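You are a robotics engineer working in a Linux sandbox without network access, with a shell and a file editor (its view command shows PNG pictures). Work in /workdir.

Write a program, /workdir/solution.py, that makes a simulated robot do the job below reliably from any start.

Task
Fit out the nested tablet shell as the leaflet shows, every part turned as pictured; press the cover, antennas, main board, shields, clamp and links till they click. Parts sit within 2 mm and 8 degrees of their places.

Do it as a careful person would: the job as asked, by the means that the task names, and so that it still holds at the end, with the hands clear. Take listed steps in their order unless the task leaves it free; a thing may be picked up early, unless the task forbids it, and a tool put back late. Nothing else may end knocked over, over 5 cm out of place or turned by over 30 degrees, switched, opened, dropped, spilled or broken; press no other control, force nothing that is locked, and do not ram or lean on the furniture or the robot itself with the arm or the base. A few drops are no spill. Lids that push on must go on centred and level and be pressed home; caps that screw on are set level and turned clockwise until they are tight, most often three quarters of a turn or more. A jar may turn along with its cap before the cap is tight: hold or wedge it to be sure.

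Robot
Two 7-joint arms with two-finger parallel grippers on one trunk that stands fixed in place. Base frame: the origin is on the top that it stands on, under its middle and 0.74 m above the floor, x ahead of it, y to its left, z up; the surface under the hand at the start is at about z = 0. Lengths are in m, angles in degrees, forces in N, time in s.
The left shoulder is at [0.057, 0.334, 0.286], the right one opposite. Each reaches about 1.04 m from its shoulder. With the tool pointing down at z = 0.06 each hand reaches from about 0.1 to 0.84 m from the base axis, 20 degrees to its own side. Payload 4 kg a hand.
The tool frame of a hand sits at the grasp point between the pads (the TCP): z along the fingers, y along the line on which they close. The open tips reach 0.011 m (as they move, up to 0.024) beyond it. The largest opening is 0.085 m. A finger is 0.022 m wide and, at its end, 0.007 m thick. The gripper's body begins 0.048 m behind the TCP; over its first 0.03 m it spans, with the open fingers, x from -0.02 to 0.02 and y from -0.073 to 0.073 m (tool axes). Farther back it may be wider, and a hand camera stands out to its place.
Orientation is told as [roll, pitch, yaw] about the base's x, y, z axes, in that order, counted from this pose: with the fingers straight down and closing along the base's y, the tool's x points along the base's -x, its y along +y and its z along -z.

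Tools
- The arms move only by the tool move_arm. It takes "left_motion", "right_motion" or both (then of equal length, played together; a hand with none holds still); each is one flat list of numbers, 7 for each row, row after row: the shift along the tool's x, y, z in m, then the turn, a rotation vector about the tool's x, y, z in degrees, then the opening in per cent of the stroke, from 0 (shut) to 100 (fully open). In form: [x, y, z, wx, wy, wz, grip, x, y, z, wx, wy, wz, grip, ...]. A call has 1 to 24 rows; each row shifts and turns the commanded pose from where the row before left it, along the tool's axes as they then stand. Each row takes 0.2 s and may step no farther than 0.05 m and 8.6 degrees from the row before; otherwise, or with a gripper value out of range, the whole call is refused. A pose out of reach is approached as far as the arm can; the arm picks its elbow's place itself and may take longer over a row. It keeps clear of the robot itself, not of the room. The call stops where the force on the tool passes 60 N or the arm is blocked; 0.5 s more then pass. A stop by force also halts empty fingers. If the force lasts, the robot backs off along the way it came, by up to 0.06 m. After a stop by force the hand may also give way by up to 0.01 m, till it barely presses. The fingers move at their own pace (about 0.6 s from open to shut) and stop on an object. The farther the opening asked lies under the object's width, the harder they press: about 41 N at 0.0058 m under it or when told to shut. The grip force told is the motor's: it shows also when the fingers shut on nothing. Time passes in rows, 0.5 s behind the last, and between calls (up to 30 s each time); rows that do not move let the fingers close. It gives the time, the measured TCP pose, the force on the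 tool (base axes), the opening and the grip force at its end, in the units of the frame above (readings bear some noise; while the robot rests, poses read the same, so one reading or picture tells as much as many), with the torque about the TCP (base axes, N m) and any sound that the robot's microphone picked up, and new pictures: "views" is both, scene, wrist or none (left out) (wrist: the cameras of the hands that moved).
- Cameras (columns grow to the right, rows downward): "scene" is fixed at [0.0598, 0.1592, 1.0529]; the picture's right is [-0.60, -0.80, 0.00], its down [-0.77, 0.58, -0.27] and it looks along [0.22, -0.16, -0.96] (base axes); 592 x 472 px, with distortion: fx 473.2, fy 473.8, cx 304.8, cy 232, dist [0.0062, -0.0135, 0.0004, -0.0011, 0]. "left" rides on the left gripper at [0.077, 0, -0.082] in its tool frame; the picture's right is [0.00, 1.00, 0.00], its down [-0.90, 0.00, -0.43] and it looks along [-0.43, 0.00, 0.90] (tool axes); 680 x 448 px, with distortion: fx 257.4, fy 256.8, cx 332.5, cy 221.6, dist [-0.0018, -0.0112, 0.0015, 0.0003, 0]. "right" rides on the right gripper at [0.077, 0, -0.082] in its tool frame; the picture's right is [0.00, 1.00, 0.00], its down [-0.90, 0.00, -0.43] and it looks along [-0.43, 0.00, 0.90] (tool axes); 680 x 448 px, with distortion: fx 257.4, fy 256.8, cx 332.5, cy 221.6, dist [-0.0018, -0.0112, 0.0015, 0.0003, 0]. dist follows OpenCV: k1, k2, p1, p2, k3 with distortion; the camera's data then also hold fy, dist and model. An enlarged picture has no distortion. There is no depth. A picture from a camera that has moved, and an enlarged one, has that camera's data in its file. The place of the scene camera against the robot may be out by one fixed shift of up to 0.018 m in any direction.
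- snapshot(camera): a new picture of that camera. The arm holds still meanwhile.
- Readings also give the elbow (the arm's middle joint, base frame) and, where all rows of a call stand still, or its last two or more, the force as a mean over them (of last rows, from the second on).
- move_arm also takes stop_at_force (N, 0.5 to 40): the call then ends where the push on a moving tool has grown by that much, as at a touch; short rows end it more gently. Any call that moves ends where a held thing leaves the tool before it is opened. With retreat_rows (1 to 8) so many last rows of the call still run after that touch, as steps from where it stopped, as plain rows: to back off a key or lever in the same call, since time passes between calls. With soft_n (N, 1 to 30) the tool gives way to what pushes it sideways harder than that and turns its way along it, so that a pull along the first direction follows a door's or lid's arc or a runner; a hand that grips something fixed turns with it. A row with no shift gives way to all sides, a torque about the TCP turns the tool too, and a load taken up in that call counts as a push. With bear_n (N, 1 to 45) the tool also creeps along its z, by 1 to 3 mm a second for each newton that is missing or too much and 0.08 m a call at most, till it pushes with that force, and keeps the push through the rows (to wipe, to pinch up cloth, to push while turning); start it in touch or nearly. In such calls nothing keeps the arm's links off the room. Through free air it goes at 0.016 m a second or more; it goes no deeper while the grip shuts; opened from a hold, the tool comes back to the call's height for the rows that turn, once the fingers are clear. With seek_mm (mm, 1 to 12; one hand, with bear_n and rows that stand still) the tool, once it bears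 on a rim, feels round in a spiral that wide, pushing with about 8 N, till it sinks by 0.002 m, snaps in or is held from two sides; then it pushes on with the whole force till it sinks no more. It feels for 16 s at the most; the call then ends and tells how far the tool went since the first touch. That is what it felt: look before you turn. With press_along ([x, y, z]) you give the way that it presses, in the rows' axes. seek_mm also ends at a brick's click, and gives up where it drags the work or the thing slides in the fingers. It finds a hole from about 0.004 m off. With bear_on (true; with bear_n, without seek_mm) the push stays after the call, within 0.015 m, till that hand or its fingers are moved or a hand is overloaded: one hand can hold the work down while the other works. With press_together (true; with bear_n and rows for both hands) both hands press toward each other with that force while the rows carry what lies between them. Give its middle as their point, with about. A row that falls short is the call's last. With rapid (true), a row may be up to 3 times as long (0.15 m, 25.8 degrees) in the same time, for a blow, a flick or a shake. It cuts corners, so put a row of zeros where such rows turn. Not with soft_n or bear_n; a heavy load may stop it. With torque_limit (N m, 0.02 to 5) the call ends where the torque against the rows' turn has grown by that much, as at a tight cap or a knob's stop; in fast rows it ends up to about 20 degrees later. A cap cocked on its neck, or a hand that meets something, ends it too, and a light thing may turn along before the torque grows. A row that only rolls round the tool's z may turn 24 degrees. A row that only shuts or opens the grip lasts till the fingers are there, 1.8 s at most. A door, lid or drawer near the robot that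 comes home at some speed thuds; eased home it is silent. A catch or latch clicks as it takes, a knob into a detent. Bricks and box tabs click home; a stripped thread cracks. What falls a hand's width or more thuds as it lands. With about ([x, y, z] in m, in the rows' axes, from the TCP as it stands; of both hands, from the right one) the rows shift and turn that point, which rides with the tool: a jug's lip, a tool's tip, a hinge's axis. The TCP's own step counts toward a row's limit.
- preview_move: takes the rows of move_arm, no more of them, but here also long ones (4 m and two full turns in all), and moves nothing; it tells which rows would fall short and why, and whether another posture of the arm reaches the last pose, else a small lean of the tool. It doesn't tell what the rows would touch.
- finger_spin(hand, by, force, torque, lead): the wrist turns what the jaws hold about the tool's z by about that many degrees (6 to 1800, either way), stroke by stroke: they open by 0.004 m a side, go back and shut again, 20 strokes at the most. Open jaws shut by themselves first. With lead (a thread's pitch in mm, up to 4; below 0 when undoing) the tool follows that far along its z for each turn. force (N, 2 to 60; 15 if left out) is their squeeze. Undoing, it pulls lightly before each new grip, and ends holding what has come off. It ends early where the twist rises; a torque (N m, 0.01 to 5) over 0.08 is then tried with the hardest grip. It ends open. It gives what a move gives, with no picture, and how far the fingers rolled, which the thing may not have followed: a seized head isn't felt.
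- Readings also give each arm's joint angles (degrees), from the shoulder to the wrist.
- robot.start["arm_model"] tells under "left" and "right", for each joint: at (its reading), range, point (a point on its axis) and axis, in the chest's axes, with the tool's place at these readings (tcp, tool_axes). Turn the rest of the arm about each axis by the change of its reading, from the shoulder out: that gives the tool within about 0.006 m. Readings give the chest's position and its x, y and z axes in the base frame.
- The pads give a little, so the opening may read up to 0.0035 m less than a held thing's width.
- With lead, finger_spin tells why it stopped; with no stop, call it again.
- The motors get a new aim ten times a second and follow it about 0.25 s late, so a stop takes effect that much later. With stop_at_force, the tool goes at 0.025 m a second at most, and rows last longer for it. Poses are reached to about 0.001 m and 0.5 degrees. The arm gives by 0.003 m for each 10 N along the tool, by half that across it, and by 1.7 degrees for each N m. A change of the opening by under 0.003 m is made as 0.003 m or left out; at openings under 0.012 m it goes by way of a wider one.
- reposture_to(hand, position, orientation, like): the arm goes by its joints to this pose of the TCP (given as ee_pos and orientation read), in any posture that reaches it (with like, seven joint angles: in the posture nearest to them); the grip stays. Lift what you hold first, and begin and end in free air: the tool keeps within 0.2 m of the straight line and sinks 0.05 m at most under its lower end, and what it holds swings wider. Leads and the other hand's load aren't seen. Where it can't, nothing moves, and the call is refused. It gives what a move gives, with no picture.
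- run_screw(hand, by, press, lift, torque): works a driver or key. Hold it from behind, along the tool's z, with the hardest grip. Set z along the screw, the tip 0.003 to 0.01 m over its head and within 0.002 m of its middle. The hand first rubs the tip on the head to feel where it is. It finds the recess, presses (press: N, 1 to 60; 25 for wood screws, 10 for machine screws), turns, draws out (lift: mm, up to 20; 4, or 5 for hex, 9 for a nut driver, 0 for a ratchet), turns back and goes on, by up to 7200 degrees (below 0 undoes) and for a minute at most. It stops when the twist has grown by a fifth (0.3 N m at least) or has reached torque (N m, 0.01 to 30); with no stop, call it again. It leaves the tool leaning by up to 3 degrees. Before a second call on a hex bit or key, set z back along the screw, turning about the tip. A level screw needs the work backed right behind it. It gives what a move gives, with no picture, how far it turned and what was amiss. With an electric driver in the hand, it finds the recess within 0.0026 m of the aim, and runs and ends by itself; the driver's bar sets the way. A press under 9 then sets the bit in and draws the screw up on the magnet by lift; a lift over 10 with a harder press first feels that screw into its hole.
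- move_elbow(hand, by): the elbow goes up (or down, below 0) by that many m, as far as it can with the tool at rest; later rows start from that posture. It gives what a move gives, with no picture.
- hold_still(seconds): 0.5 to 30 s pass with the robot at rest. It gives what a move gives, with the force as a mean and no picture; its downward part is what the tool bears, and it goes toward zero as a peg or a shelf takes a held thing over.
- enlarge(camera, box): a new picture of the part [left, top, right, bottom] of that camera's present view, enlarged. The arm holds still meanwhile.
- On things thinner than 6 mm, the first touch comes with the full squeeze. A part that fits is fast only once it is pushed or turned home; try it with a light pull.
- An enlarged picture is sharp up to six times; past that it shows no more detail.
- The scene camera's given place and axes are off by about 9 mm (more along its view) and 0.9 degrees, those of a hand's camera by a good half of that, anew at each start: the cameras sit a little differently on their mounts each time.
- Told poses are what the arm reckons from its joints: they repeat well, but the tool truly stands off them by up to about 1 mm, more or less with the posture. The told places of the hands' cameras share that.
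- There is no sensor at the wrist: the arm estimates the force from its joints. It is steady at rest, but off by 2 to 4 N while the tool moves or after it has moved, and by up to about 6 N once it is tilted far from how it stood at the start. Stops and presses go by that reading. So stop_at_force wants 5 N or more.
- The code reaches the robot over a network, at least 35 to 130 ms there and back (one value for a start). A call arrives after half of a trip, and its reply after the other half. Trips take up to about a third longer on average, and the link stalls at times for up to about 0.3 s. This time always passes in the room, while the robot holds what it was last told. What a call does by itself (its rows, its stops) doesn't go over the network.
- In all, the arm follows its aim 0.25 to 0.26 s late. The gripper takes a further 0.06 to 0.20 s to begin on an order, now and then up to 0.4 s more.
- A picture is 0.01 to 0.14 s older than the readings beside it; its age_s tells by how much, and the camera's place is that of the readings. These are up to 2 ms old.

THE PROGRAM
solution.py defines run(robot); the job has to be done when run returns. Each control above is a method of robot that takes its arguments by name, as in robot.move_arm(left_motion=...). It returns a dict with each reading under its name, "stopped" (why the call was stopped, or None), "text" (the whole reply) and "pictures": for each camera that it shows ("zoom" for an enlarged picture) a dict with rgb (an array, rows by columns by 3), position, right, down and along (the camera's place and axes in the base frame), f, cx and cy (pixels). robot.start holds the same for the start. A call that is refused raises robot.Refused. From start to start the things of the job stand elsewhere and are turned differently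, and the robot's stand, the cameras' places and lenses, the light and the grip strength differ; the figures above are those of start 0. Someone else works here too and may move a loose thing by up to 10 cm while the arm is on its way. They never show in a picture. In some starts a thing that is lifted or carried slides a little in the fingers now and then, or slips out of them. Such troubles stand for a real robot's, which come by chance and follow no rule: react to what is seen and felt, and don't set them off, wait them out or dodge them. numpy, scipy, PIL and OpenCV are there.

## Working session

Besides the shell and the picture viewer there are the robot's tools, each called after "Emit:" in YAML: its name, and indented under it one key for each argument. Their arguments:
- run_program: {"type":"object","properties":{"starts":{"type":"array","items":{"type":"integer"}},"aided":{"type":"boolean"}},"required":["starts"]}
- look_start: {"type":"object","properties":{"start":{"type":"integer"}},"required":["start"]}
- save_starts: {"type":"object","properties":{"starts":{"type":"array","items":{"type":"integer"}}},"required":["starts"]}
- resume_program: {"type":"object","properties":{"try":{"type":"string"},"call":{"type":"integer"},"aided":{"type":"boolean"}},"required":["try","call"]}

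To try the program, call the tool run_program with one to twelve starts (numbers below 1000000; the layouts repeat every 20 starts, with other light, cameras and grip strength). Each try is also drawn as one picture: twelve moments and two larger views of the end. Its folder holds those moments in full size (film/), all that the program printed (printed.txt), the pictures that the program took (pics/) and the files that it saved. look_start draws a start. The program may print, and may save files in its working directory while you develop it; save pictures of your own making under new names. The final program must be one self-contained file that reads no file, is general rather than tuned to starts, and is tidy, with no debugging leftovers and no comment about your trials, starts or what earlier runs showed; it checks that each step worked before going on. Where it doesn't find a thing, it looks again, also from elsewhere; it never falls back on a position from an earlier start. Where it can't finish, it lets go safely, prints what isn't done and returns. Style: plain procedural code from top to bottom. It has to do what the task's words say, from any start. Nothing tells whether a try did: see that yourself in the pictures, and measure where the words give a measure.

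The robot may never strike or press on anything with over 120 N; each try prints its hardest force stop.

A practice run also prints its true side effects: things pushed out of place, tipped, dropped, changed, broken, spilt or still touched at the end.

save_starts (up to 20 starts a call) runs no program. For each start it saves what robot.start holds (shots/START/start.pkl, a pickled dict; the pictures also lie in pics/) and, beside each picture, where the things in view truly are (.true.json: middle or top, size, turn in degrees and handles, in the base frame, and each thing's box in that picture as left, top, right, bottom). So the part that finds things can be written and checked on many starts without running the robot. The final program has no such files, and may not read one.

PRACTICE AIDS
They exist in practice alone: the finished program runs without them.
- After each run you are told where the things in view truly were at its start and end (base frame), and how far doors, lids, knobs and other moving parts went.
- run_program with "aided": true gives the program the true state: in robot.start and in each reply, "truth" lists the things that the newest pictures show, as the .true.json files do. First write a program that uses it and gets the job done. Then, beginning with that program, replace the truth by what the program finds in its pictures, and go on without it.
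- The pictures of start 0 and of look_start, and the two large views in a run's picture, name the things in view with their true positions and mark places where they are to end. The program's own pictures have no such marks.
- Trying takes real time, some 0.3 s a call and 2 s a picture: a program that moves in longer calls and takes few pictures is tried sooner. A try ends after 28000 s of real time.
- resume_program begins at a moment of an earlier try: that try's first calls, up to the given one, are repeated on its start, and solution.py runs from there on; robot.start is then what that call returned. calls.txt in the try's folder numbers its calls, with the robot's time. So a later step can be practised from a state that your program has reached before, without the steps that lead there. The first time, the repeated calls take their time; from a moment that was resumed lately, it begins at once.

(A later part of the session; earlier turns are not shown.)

View /workdir/v/t1.jpg

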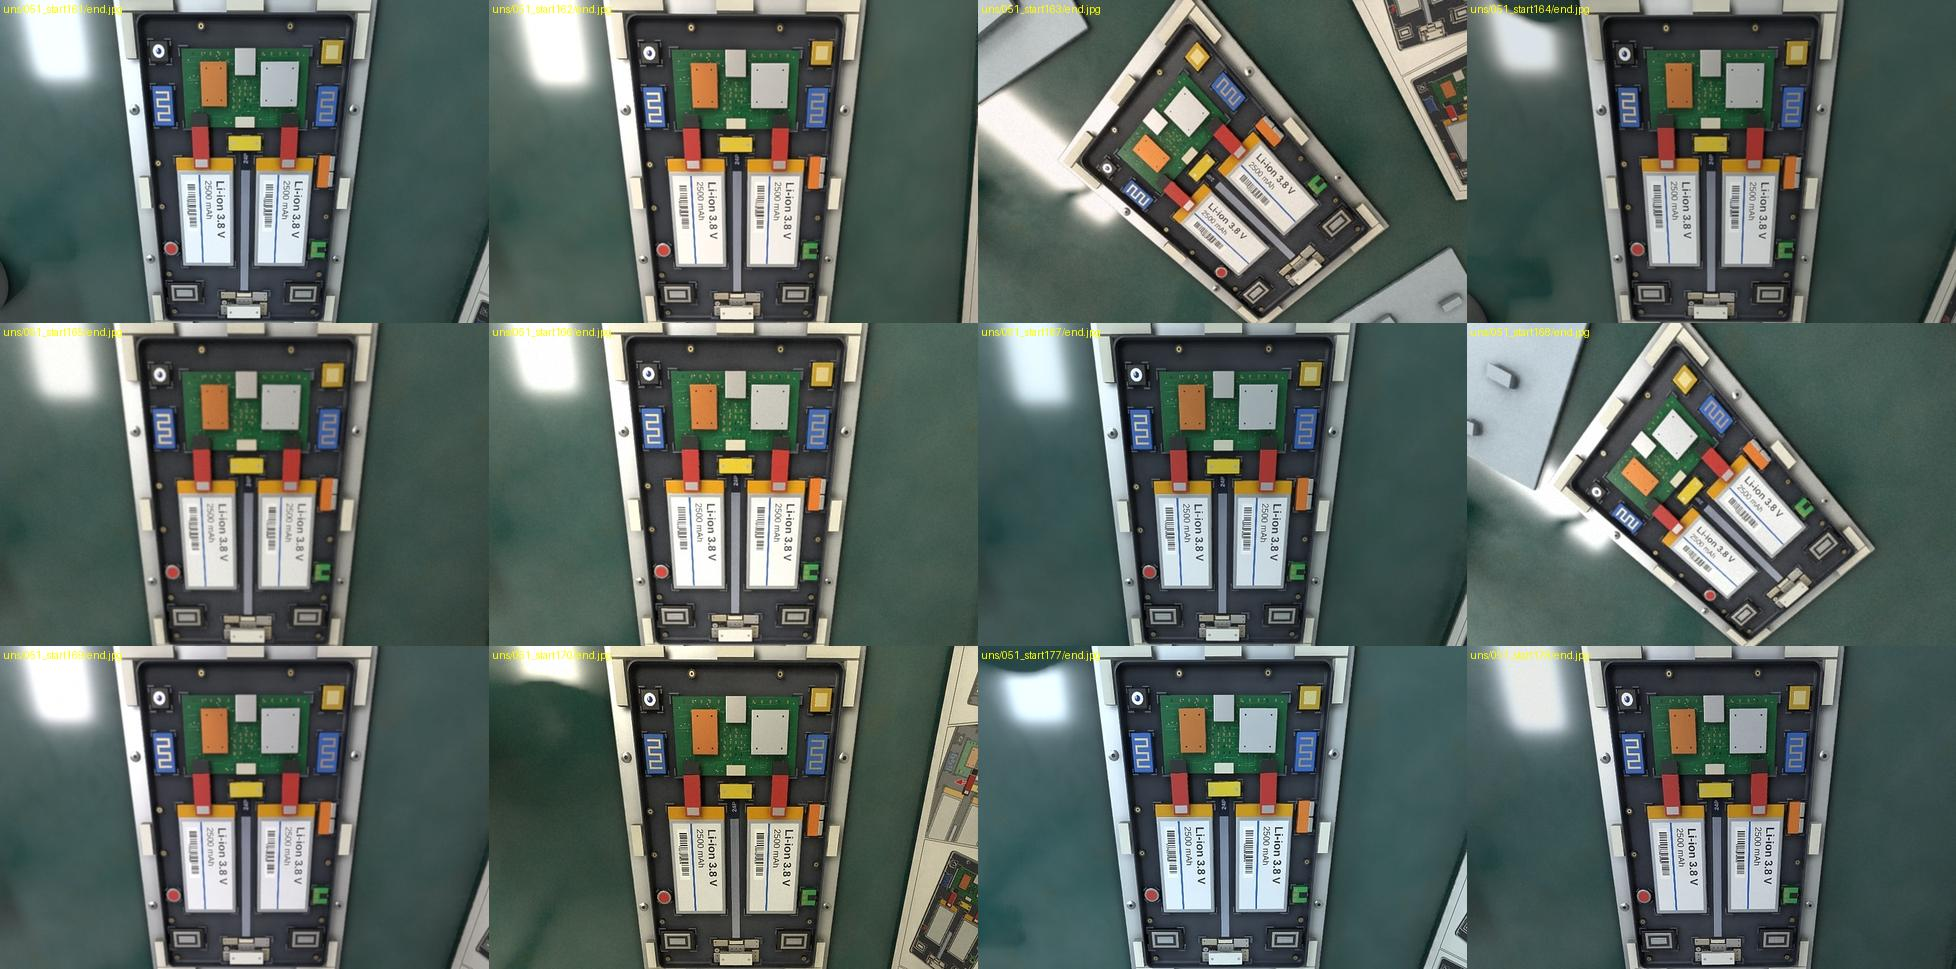

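```bash
cd /workdir && wc -l src/*.py && cat mk.sh && ls runs | tail -20 && cat src/a_motion.py
```

```text
  441 src/a_motion.py
  154 src/b_shell.py
  285 src/c_parts.py
  315 src/d_plan.py
  256 src/e_look.py
  181 src/f_handle.py
  191 src/g_run.py
 1823 total
#!/bin/bash
# mk.sh "python args for dev_run"
cat src/*.py devlib.py > solution.py
printf '\ndef run(robot):\n    dev_run(robot,%s)\n' "$1" >> solution.py
python3 -c "import ast;ast.parse(open('solution.py').read())"
048_start146
048_start148
048_start150
048_start152
048_start155
048_start157
049_start144
050_start160
051_start161
051_start162
051_start163
051_start164
051_start165
051_start166
051_start167
051_start168
051_start169
051_start170
051_start177
051_start179
from collections import Counter, namedtuple
from functools import lru_cache
from itertools import product
from types import SimpleNamespace

import cv2
import numpy as np
from scipy.ndimage import gaussian_filter1d, maximum_filter1d
from scipy.optimize import least_squares
from scipy.spatial.transform import Rotation

# A frame maps its own points to the base: origin + axes @ point.
Frame = namedtuple("Frame", "origin axes")
# A pose of a hand: its TCP, its turn about the vertical, its lean about the closing line and the slope of that line.
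Pose = namedtuple("Pose", "position yaw lean roll", defaults=[0.0, 0.0])

UP = np.array([0.0, 0.0, 1.0])
ORIGIN = Frame(np.zeros(3), np.eye(3))
FINGERS_DOWN = np.diag([-1.0, 1.0, -1.0])
STROKE = 85.0
CLEAR_HEIGHT = 65.0
UPPER_ARM, FOREARM, WRIST_BEHIND = 420.8, 314.3, 309.5
WRIST_REACH = (252.0, 715.0)
LEAST_SHOULDER_BEND, LEAST_WRIST_BEND = np.radians([12, 5])
WRIST_DEAD_ZONE = 25.0
# How far the fingertips reach beyond the TCP at these openings.
TIP_GAPS = [0.0, 12.0, 21.0, 30.0, 45.0, 50.5, 69.0, 85.0]
TIP_REACH = [23.9, 24.0, 23.8, 23.3, 21.6, 20.6, 16.3, 10.8]
# The outermost points of a hand in its tool frame: fingertips, knuckles, camera and wrist.
HAND_OUTLINE = np.array([(x, y * side, z) for side in (-1, 1) for x, y, z in (
    (11, 40, 20), (-11, 40, 20), (20, 73, -48), (-20, 73, -48), (98, 20, -68), (50, 50, -140), (-50, 50, -140))])
CAMERA_SEAT = np.array([77.0, 0.0, -82.0])
# Ways to look at a point: so many degrees further ahead, so many aside, and with the hand leaning so.
OTHER_SIGHTS = [(0, 0, 0), (-12, 0, 0), (13, 0, 0), (26, 0, 0), (0, 12, 0), (0, -12, 0), (0, 24, 0), (0, -24, 0),
                (16, 0, -15), (26, 0, -25), (18, 24, -15), (18, -24, -15), (36, 0, -35), (30, 24, -30), (30, -24, -30)]


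class Trouble(Exception):
    """A step did not work out."""


class Missing(Trouble):
    """A part is not where it was thought to be."""


class OutOfSight(Missing):
    """A hand cannot bring its camera over a place."""


# ---------------------------------------------------------------- geometry

def turn(axis, degrees):
    return Rotation.from_euler(axis, degrees, degrees=True).as_matrix()


def small_turn(vector):
    return Rotation.from_rotvec(vector, degrees=True).as_matrix()


def wrap(degrees, period=360.0):
    return (degrees + period / 2) % period - period / 2


def leg(hypotenuse, other_leg):
    return np.sqrt(max(hypotenuse ** 2 - other_leg ** 2, 0))


def level_frame(x, y, z, yaw):
    return Frame(np.array([x, y, z], float), turn("z", yaw))


def yaw_of(frame):
    return np.degrees(np.arctan2(frame.axes[1, 0], frame.axes[0, 0]))


def tilt_of(frame):
    return np.degrees(np.arccos(np.clip(frame.axes[2, 2], -1, 1)))


def outward(frame, points):
    return frame.origin + np.asarray(points, float) @ frame.axes.T


def inward(frame, points):
    return (np.asarray(points, float) - frame.origin) @ frame.axes


def compose(outer, inner):
    return Frame(outward(outer, inner.origin), outer.axes @ inner.axes)


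def relative(outer, frame):
    return Frame(inward(outer, frame.origin), outer.axes.T @ frame.axes)


def at_level(frame, level):
    return frame._replace(origin=np.array([*frame.origin[:2], level]))


def levelled(frame):
    return level_frame(*frame.origin, yaw_of(frame))


def nudged(frame, change):
    return compose(frame, Frame(np.asarray(change[:3], float), small_turn(change[3:])))


def corners(half_x, half_y, z=0.0):
    return np.array([[-half_x, -half_y, z], [half_x, -half_y, z], [half_x, half_y, z], [-half_x, half_y, z]])


def lowest_level(frame, size):
    return outward(frame, corners(size[0] / 2, size[1] / 2))[:, 2].min()


# ---------------------------------------------------------------- moving the hands

def tool_frame(pose):
    return Frame(np.asarray(pose.position, float), turn("ZYX", pose[1:]) @ FINGERS_DOWN)


def pose_of(tool):
    return Pose(tool.origin, *Rotation.from_matrix(tool.axes @ FINGERS_DOWN).as_euler("ZYX", degrees=True))


def raised(pose, by):
    return pose._replace(position=pose.position + UP * by)


def at_height(pose, z):
    return raised(pose, z - pose.position[2])


def make_hand(robot, name):
    """The record of one arm: its readings, its last aim and what is known of its camera."""
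    start = robot.start
    shoulder = np.add(start["chest position"], start["arm_model"][name]["point"][1]) * 1000
    hand = SimpleNamespace(robot=robot, name=name, side=1 if name == "left" else -1, shoulder=shoulder,
                           opening=STROKE, tip_error=0.0, shell=None, parked=False, clicked=False)
    take_reading(hand, start)
    hand.aim = hand.tool
    hand.lens = start["pictures"][name]
    hand.mount = relative(hand.tool, told_camera(hand.lens))
    hand.mount_error = ORIGIN
    pose = pose_of(hand.tool)
    winding = bearing(hand, pose) + 180 - hand.side * hand.joints[6]
    hand.pose = pose._replace(yaw=winding + wrap(pose.yaw - winding))
    return hand


def take_reading(hand, reply):
    axes = turn("xyz", reply[hand.name + "_orientation"]) @ FINGERS_DOWN
    hand.tool = Frame(np.array(reply[hand.name + "_ee_pos"]) * 1000, axes)
    hand.gap = reply[hand.name + "_finger_gap"] * 1000
    hand.squeeze = reply[hand.name + "_gripper_force"]
    hand.force = np.array(reply[hand.name + "_contact_force"])
    hand.joints = reply[hand.name + "_joint angles"]
    hand.clicked |= "snap" in reply["text"] or "click" in reply["text"]


def tip_reach(hand, gap):
    return np.interp(gap, TIP_GAPS, TIP_REACH) + hand.tip_error


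def wrist_from_shoulder(hand, pose):
    return outward(tool_frame(pose), [0, 0, -WRIST_BEHIND]) - hand.shoulder


def bearing(hand, pose):
    x, y, _ = wrist_from_shoulder(hand, pose)
    return np.degrees(np.arctan2(y, x))


def unwound(hand, pose):
    """The same pose with its yaw counted so that the last joint stays inside its range on the way."""
    base = bearing(hand, pose)
    return pose._replace(yaw=base + (pose.yaw - base) % 360)


def clear_of_room(hand, pose):
    """Whether the hand keeps off the leaflet that leans behind the shell, and off the ends of the bench."""
    if hand.shell is None:
        return True
    x, y, z = inward(hand.shell, outward(tool_frame(pose), HAND_OUTLINE)).T
    return bool(np.all((np.abs(x) < 640) & (y < np.where(np.abs(x) < 290, 135 + z / 2, 350))))


def clear_of_other_arm(hand, pose):
    """Whether the wrist keeps off the other arm, which leans forward when it is parked, and the hand off its foot."""
    tool, foot = tool_frame(pose), hand.shoulder[:2] * [1, -1]
    return (np.linalg.norm(outward(tool, [0, 0, -WRIST_BEHIND])[:2] - foot - [35, 0]) > 128
            and np.linalg.norm(outward(tool, HAND_OUTLINE)[:, :2] - foot, axis=1).min() > 80)


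def out_of_range(hand, pose):
    """How far the wrist is too far out (above 0) or too far in (below 0).
    Too far in is also where the upper arm would stand upright, or the hand come in line with the forearm."""
    x, y, z = wrist_from_shoulder(hand, pose)
    radius = np.hypot(x, y)
    near, far = (leg(reach, z) for reach in WRIST_REACH)
    upper, fore = LEAST_SHOULDER_BEND, LEAST_WRIST_BEND + np.arcsin(tool_frame(pose).axes[:2, 2] @ [x, y] / radius)
    near = max(near, UPPER_ARM * np.sin(upper) + leg(FOREARM, UPPER_ARM * np.cos(upper) - z),
               FOREARM * np.sin(fore) + leg(UPPER_ARM, FOREARM * np.cos(fore) + z))
    return radius - np.clip(radius, near, far)


def within_reach(hand, pose):
    return (out_of_range(hand, pose) == 0 and clear_of_room(hand, pose) and clear_of_other_arm(hand, pose)
            and abs(wrap(pose.yaw - bearing(hand, pose))) >= WRIST_DEAD_ZONE)


def path(hand, start, goal, step, angle):
    """Tool frames from start to goal: a straight line, bent where the wrist would come too near or too far."""
    at_ends = [0, out_of_range(hand, start), out_of_range(hand, goal)]
    line = np.linspace([*start.position, *start[1:]], [*goal.position, *goal[1:]], 40)
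    for row in line[1:-1]:
        pose = Pose(row[:3], *row[3:])
        excess = out_of_range(hand, pose)
        row[:3] -= turn("z", bearing(hand, pose))[:, 0] * (excess - np.clip(excess, min(at_ends), max(at_ends)))
    steps = np.diff(line, axis=0)
    lengths = np.maximum(np.linalg.norm(steps[:, :3], axis=1) / step, np.linalg.norm(steps[:, 3:], axis=1) / angle)
    gone = np.cumsum([0, *(lengths + 1e-9)])
    stops = np.linspace(0, gone[-1], int(np.ceil(gone[-1])) + 1)[1:]
    rows = np.column_stack([np.interp(stops, gone, column) for column in line.T])
    return [tool_frame(Pose(row[:3], *row[3:])) for row in rows]


def rows_along(start, frames, opening):
    rows = []
    for before, frame in zip([start] + frames, frames):
        step = relative(before, frame)
        spin = Rotation.from_matrix(step.axes).as_rotvec(degrees=True)
        rows += [*(step.origin / 1000), *spin, np.clip(100 * opening / STROKE, 0, 100)]
    return [float(value) for value in rows]


def send(hand, frames, **options):
    """Moves the tool through these frames; gives the reason if it stops short."""
    hand.parked = False
    for first in range(0, len(frames), 24):
        batch = frames[first:first + 24]
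        motion = {hand.name + "_motion": rows_along(hand.aim, batch, hand.opening)}
        reply = hand.robot.move_arm(**motion, views="none", **options)
        take_reading(hand, reply)
        hand.aim = batch[-1]
        if reply["stopped"] or "out of reach" in reply["text"]:
            hand.aim, hand.pose = hand.tool, unwound(hand, pose_of(hand.tool))
            return reply["stopped"] or "out of reach"
    return None


def trust_reading(hand, share):
    """In free air the measured pose tells where the robot's own aim lies."""
    error = relative(hand.aim, hand.tool)
    spin = Rotation.from_matrix(error.axes).as_rotvec(degrees=True)
    hand.aim = compose(hand.aim, Frame(error.origin * share, small_turn(spin * share)))


def move(hand, goal, step=35.0, **options):
    """One move to the goal, which may end in contact."""
    goal = unwound(hand, goal)
    frames = path(hand, hand.pose, goal, step, 7.5)
    hand.pose = goal
    return send(hand, frames, **options)


def go(hand, goal, step=35.0, across=5.0, upward=5.0):
    """Moves through free air and checks that the hand got there; it aims anew till it is within these bounds."""
    for _ in range(12):
        drift = 5 + 0.02 * np.linalg.norm(goal.position - hand.pose.position)
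        stopped = move(hand, goal, step)
        miss = hand.tool.origin - goal.position
        if stopped or np.linalg.norm(miss) > drift or np.linalg.norm(hand.force) > 15:
            raise Trouble(f"the {hand.name} hand did not get through ({stopped or 'something holds it back'})")
        trust_reading(hand, 1 - 1.2 / max(np.linalg.norm(miss), 2))
        if np.all(np.abs(miss) <= [across, across, upward]):
            break


def stages(hand, goal, height):
    """The poses on the way to a goal: up to a free height, across, and down."""
    height = max(height, min(goal.position[2], hand.pose.position[2]))
    return ([at_height(hand.pose, height)] * int(hand.pose.position[2] < height - 1)
            + [at_height(goal, height)] * int(goal.position[2] < height) + [goal])


def travel(hand, goal, height=CLEAR_HEIGHT):
    for pose in stages(hand, goal, height):
        go(hand, pose)


def set_opening(hand, opening):
    hand.opening = opening
    send(hand, [hand.aim])


def can_follow(hand, poses):
    """Whether the arm can travel to the first of these poses and go on through the others, clear of the rest of the robot."""
    def frames_through(poses, coarseness):
        poses = [unwound(hand, pose) for pose in poses]
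        return [frame for start, goal in zip(poses, poses[1:])
                for frame in path(hand, start, goal, 35 * coarseness, 7.5 * coarseness)]

    if not (all(within_reach(hand, pose) for pose in poses)
            and all(clear_of_room(hand, pose_of(frame)) for frame in frames_through(poses, 4))):
        return False
    for coarseness in (1, 2, 3, 5, 8):
        frames = frames_through([hand.pose, *stages(hand, poses[0], CLEAR_HEIGHT), *poses[1:]], coarseness)
        if len(frames) <= 24:
            break
    motion = {hand.name + "_motion": rows_along(hand.aim, frames[:24], hand.opening)}
    try:
        return "fall short" not in hand.robot.preview_move(**motion)["text"]
    except hand.robot.Refused:
        return False


def askew(hand, degrees):
    """Whether the elbow has wandered to one side by so much, or over the shoulder."""
    return abs(hand.joints[2]) > degrees or hand.joints[1] < 0


def park(hand):
    """Takes the hand high up in front of its shoulder, clear of the work and of the other arm, with the elbow upright."""
    if hand.parked:
        return
    poses = {angle: Pose(hand.shoulder + turn("z", hand.side * angle) @ [405, 0, 195], 180.0) for angle in (0, 10, 20)}
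    angle = max(angle for angle, pose in poses.items() if angle == 0 or hand.shell and within_reach(hand, pose))
    move(hand, at_height(hand.pose, max(hand.pose.position[2], 110.0)))
    move(hand, poses[angle])
    if askew(hand, 25) or hand.pose.position[2] != poses[angle].position[2]:
        try:
            take_reading(hand, hand.robot.reposture_to(hand=hand.name, position=list(poses[angle].position / 1000),
                                                       orientation=[0, 0, 180], like=[-angle, 15, 0, 58, 0, 107, angle]))
        except hand.robot.Refused:
            take_reading(hand, hand.robot.move_elbow(hand=hand.name, by=0.2))
        hand.aim, hand.pose = hand.tool, unwound(hand, pose_of(hand.tool))
    if np.linalg.norm(hand.tool.origin - poses[angle].position) > 20:
        raise Trouble(f"the {hand.name} hand does not get out of the way")
    hand.parked = True


def take_turn(hand, hands):
    """Gives the bench to one hand."""
    for each in sorted(hands, key=lambda each: each is hand):
        if each is not hand or askew(each, 55):
            park(each)


# ---------------------------------------------------------------- pictures

def told_camera(picture):
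    left, _, right = np.linalg.svd(np.array([picture["right"], picture["down"], picture["along"]]).T)
    return Frame(np.array(picture["position"]) * 1000, left @ right)


def make_view(hand, picture):
    """A picture with its camera's frame; the camera's place is reckoned from the TCP, on which it rides."""
    axes = told_camera(picture).axes
    told = Frame(hand.tool.origin + axes @ hand.mount.axes.T @ hand.mount.origin, axes)
    return SimpleNamespace(image=picture["rgb"], told=told, camera=compose(told, hand.mount_error), tool=hand.tool,
                           focal=np.array([picture["f"], picture.get("fy", picture["f"])]), dist=picture.get("dist"),
                           centre=np.array([picture["cx"], picture["cy"]]) - 0.5)


def project(view, points):
    seen = inward(view.camera, points)
    flat = seen[..., :2] / np.maximum(seen[..., 2:], 1.0)
    if view.dist is not None:
        k1, k2, p1, p2, k3 = view.dist
        x, y = flat[..., 0], flat[..., 1]
        r2 = np.minimum(x * x + y * y, 3.0)
        radial = 1 + r2 * (k1 + r2 * (k2 + r2 * k3))
        flat = np.stack([x * radial + 2 * p1 * x * y + p2 * (r2 + 2 * x * x),
                         y * radial + p1 * (r2 + 2 * y * y) + 2 * p2 * x * y], -1)
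    return flat * view.focal + view.centre


def sample(view, points):
    """The colours at a grid of points, and which of them lie in the picture."""
    pixels = project(view, points).astype(np.float32)
    height, width = view.image.shape[:2]
    inside = np.all((pixels > 1) & (pixels < [width - 2, height - 2]), -1)
    colours = cv2.remap(view.image.astype(np.float32), pixels[..., 0], pixels[..., 1], cv2.INTER_LINEAR)
    return colours, inside


def plan_grid(half_x, half_y, pitch):
    x = np.arange(-round(half_x / pitch), round(half_x / pitch) + 1) * pitch
    y = np.arange(-round(half_y / pitch), round(half_y / pitch) + 1) * pitch
    return np.stack(np.broadcast_arrays(x[None, :], y[:, None], 0.0), -1)


def wide_view(hand):
    return make_view(hand, hand.robot.snapshot(camera=hand.name)["pictures"][hand.name])


def close_view(hand, points):
    """An enlarged picture that takes in these points, as far as the camera sees them, once the arm is at rest."""
    take_reading(hand, hand.robot.hold_still(seconds=0.5))
    whole = make_view(hand, hand.lens)
    whole.camera = compose(compose(hand.tool, hand.mount), hand.mount_error)
    pixels = project(whole, points)
    size = np.array(whole.image.shape[1::-1])
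    low, high = np.clip(pixels.min(0), 0, size), np.clip(pixels.max(0), 0, size)
    extent = np.maximum(high - low, size / 6)
    low = np.clip((low + high - extent) / 2, 0, size - extent)
    box = [int(value) for value in (*low, *(low + extent))]
    return make_view(hand, hand.robot.enlarge(camera=hand.name, box=box)["pictures"]["zoom"])


def pose_to_see(point, yaw, lean, height, ahead, aside):
    """The pose at which the camera sees the point so many degrees ahead of straight down, and so many aside."""
    sight = turn("z", yaw) @ [np.tan(np.radians(ahead)), np.tan(np.radians(aside)), -1]
    camera = point - sight * (height - CAMERA_SEAT[2] - point[2])
    return Pose(camera - outward(tool_frame(Pose(ORIGIN.origin, yaw, lean)), CAMERA_SEAT), yaw, lean)


def across_body(hand, pose):
    """By how many degrees the arm reaches farther over to the other side than is easy."""
    return max(-hand.side * bearing(hand, pose) - 65, 0)


def viewpoints(hand, point, yaw, height, ahead=7, turns=(0, 45, -45, 90, -90, 135, -135, 180)):
    """The poses from which the camera sees a point, each with how far it is from the one asked for."""
    options = []
    for turned, higher, (further, aside, lean) in product(turns, (0, 40, 80, 120, 160), OTHER_SIGHTS):
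        pose = pose_to_see(point, yaw + turned, lean, height + higher, ahead + further, aside)
        if within_reach(hand, pose):
            degrees = abs(aside) + abs(further) - lean / 2 + across_body(hand, pose)
            options.append((abs(turned) / 90 + higher / 40 + degrees / 11, pose))
    return options


def go_to_look(hand, options):
    """Goes with open fingers to the cheapest of these poses that the arm can get to."""
    for _, pose in sorted(options, key=lambda option: option[0])[:12]:
        if can_follow(hand, [pose]):
            hand.opening = STROKE
            return travel(hand, pose)
    raise OutOfSight(f"the {hand.name} camera cannot get there")
```

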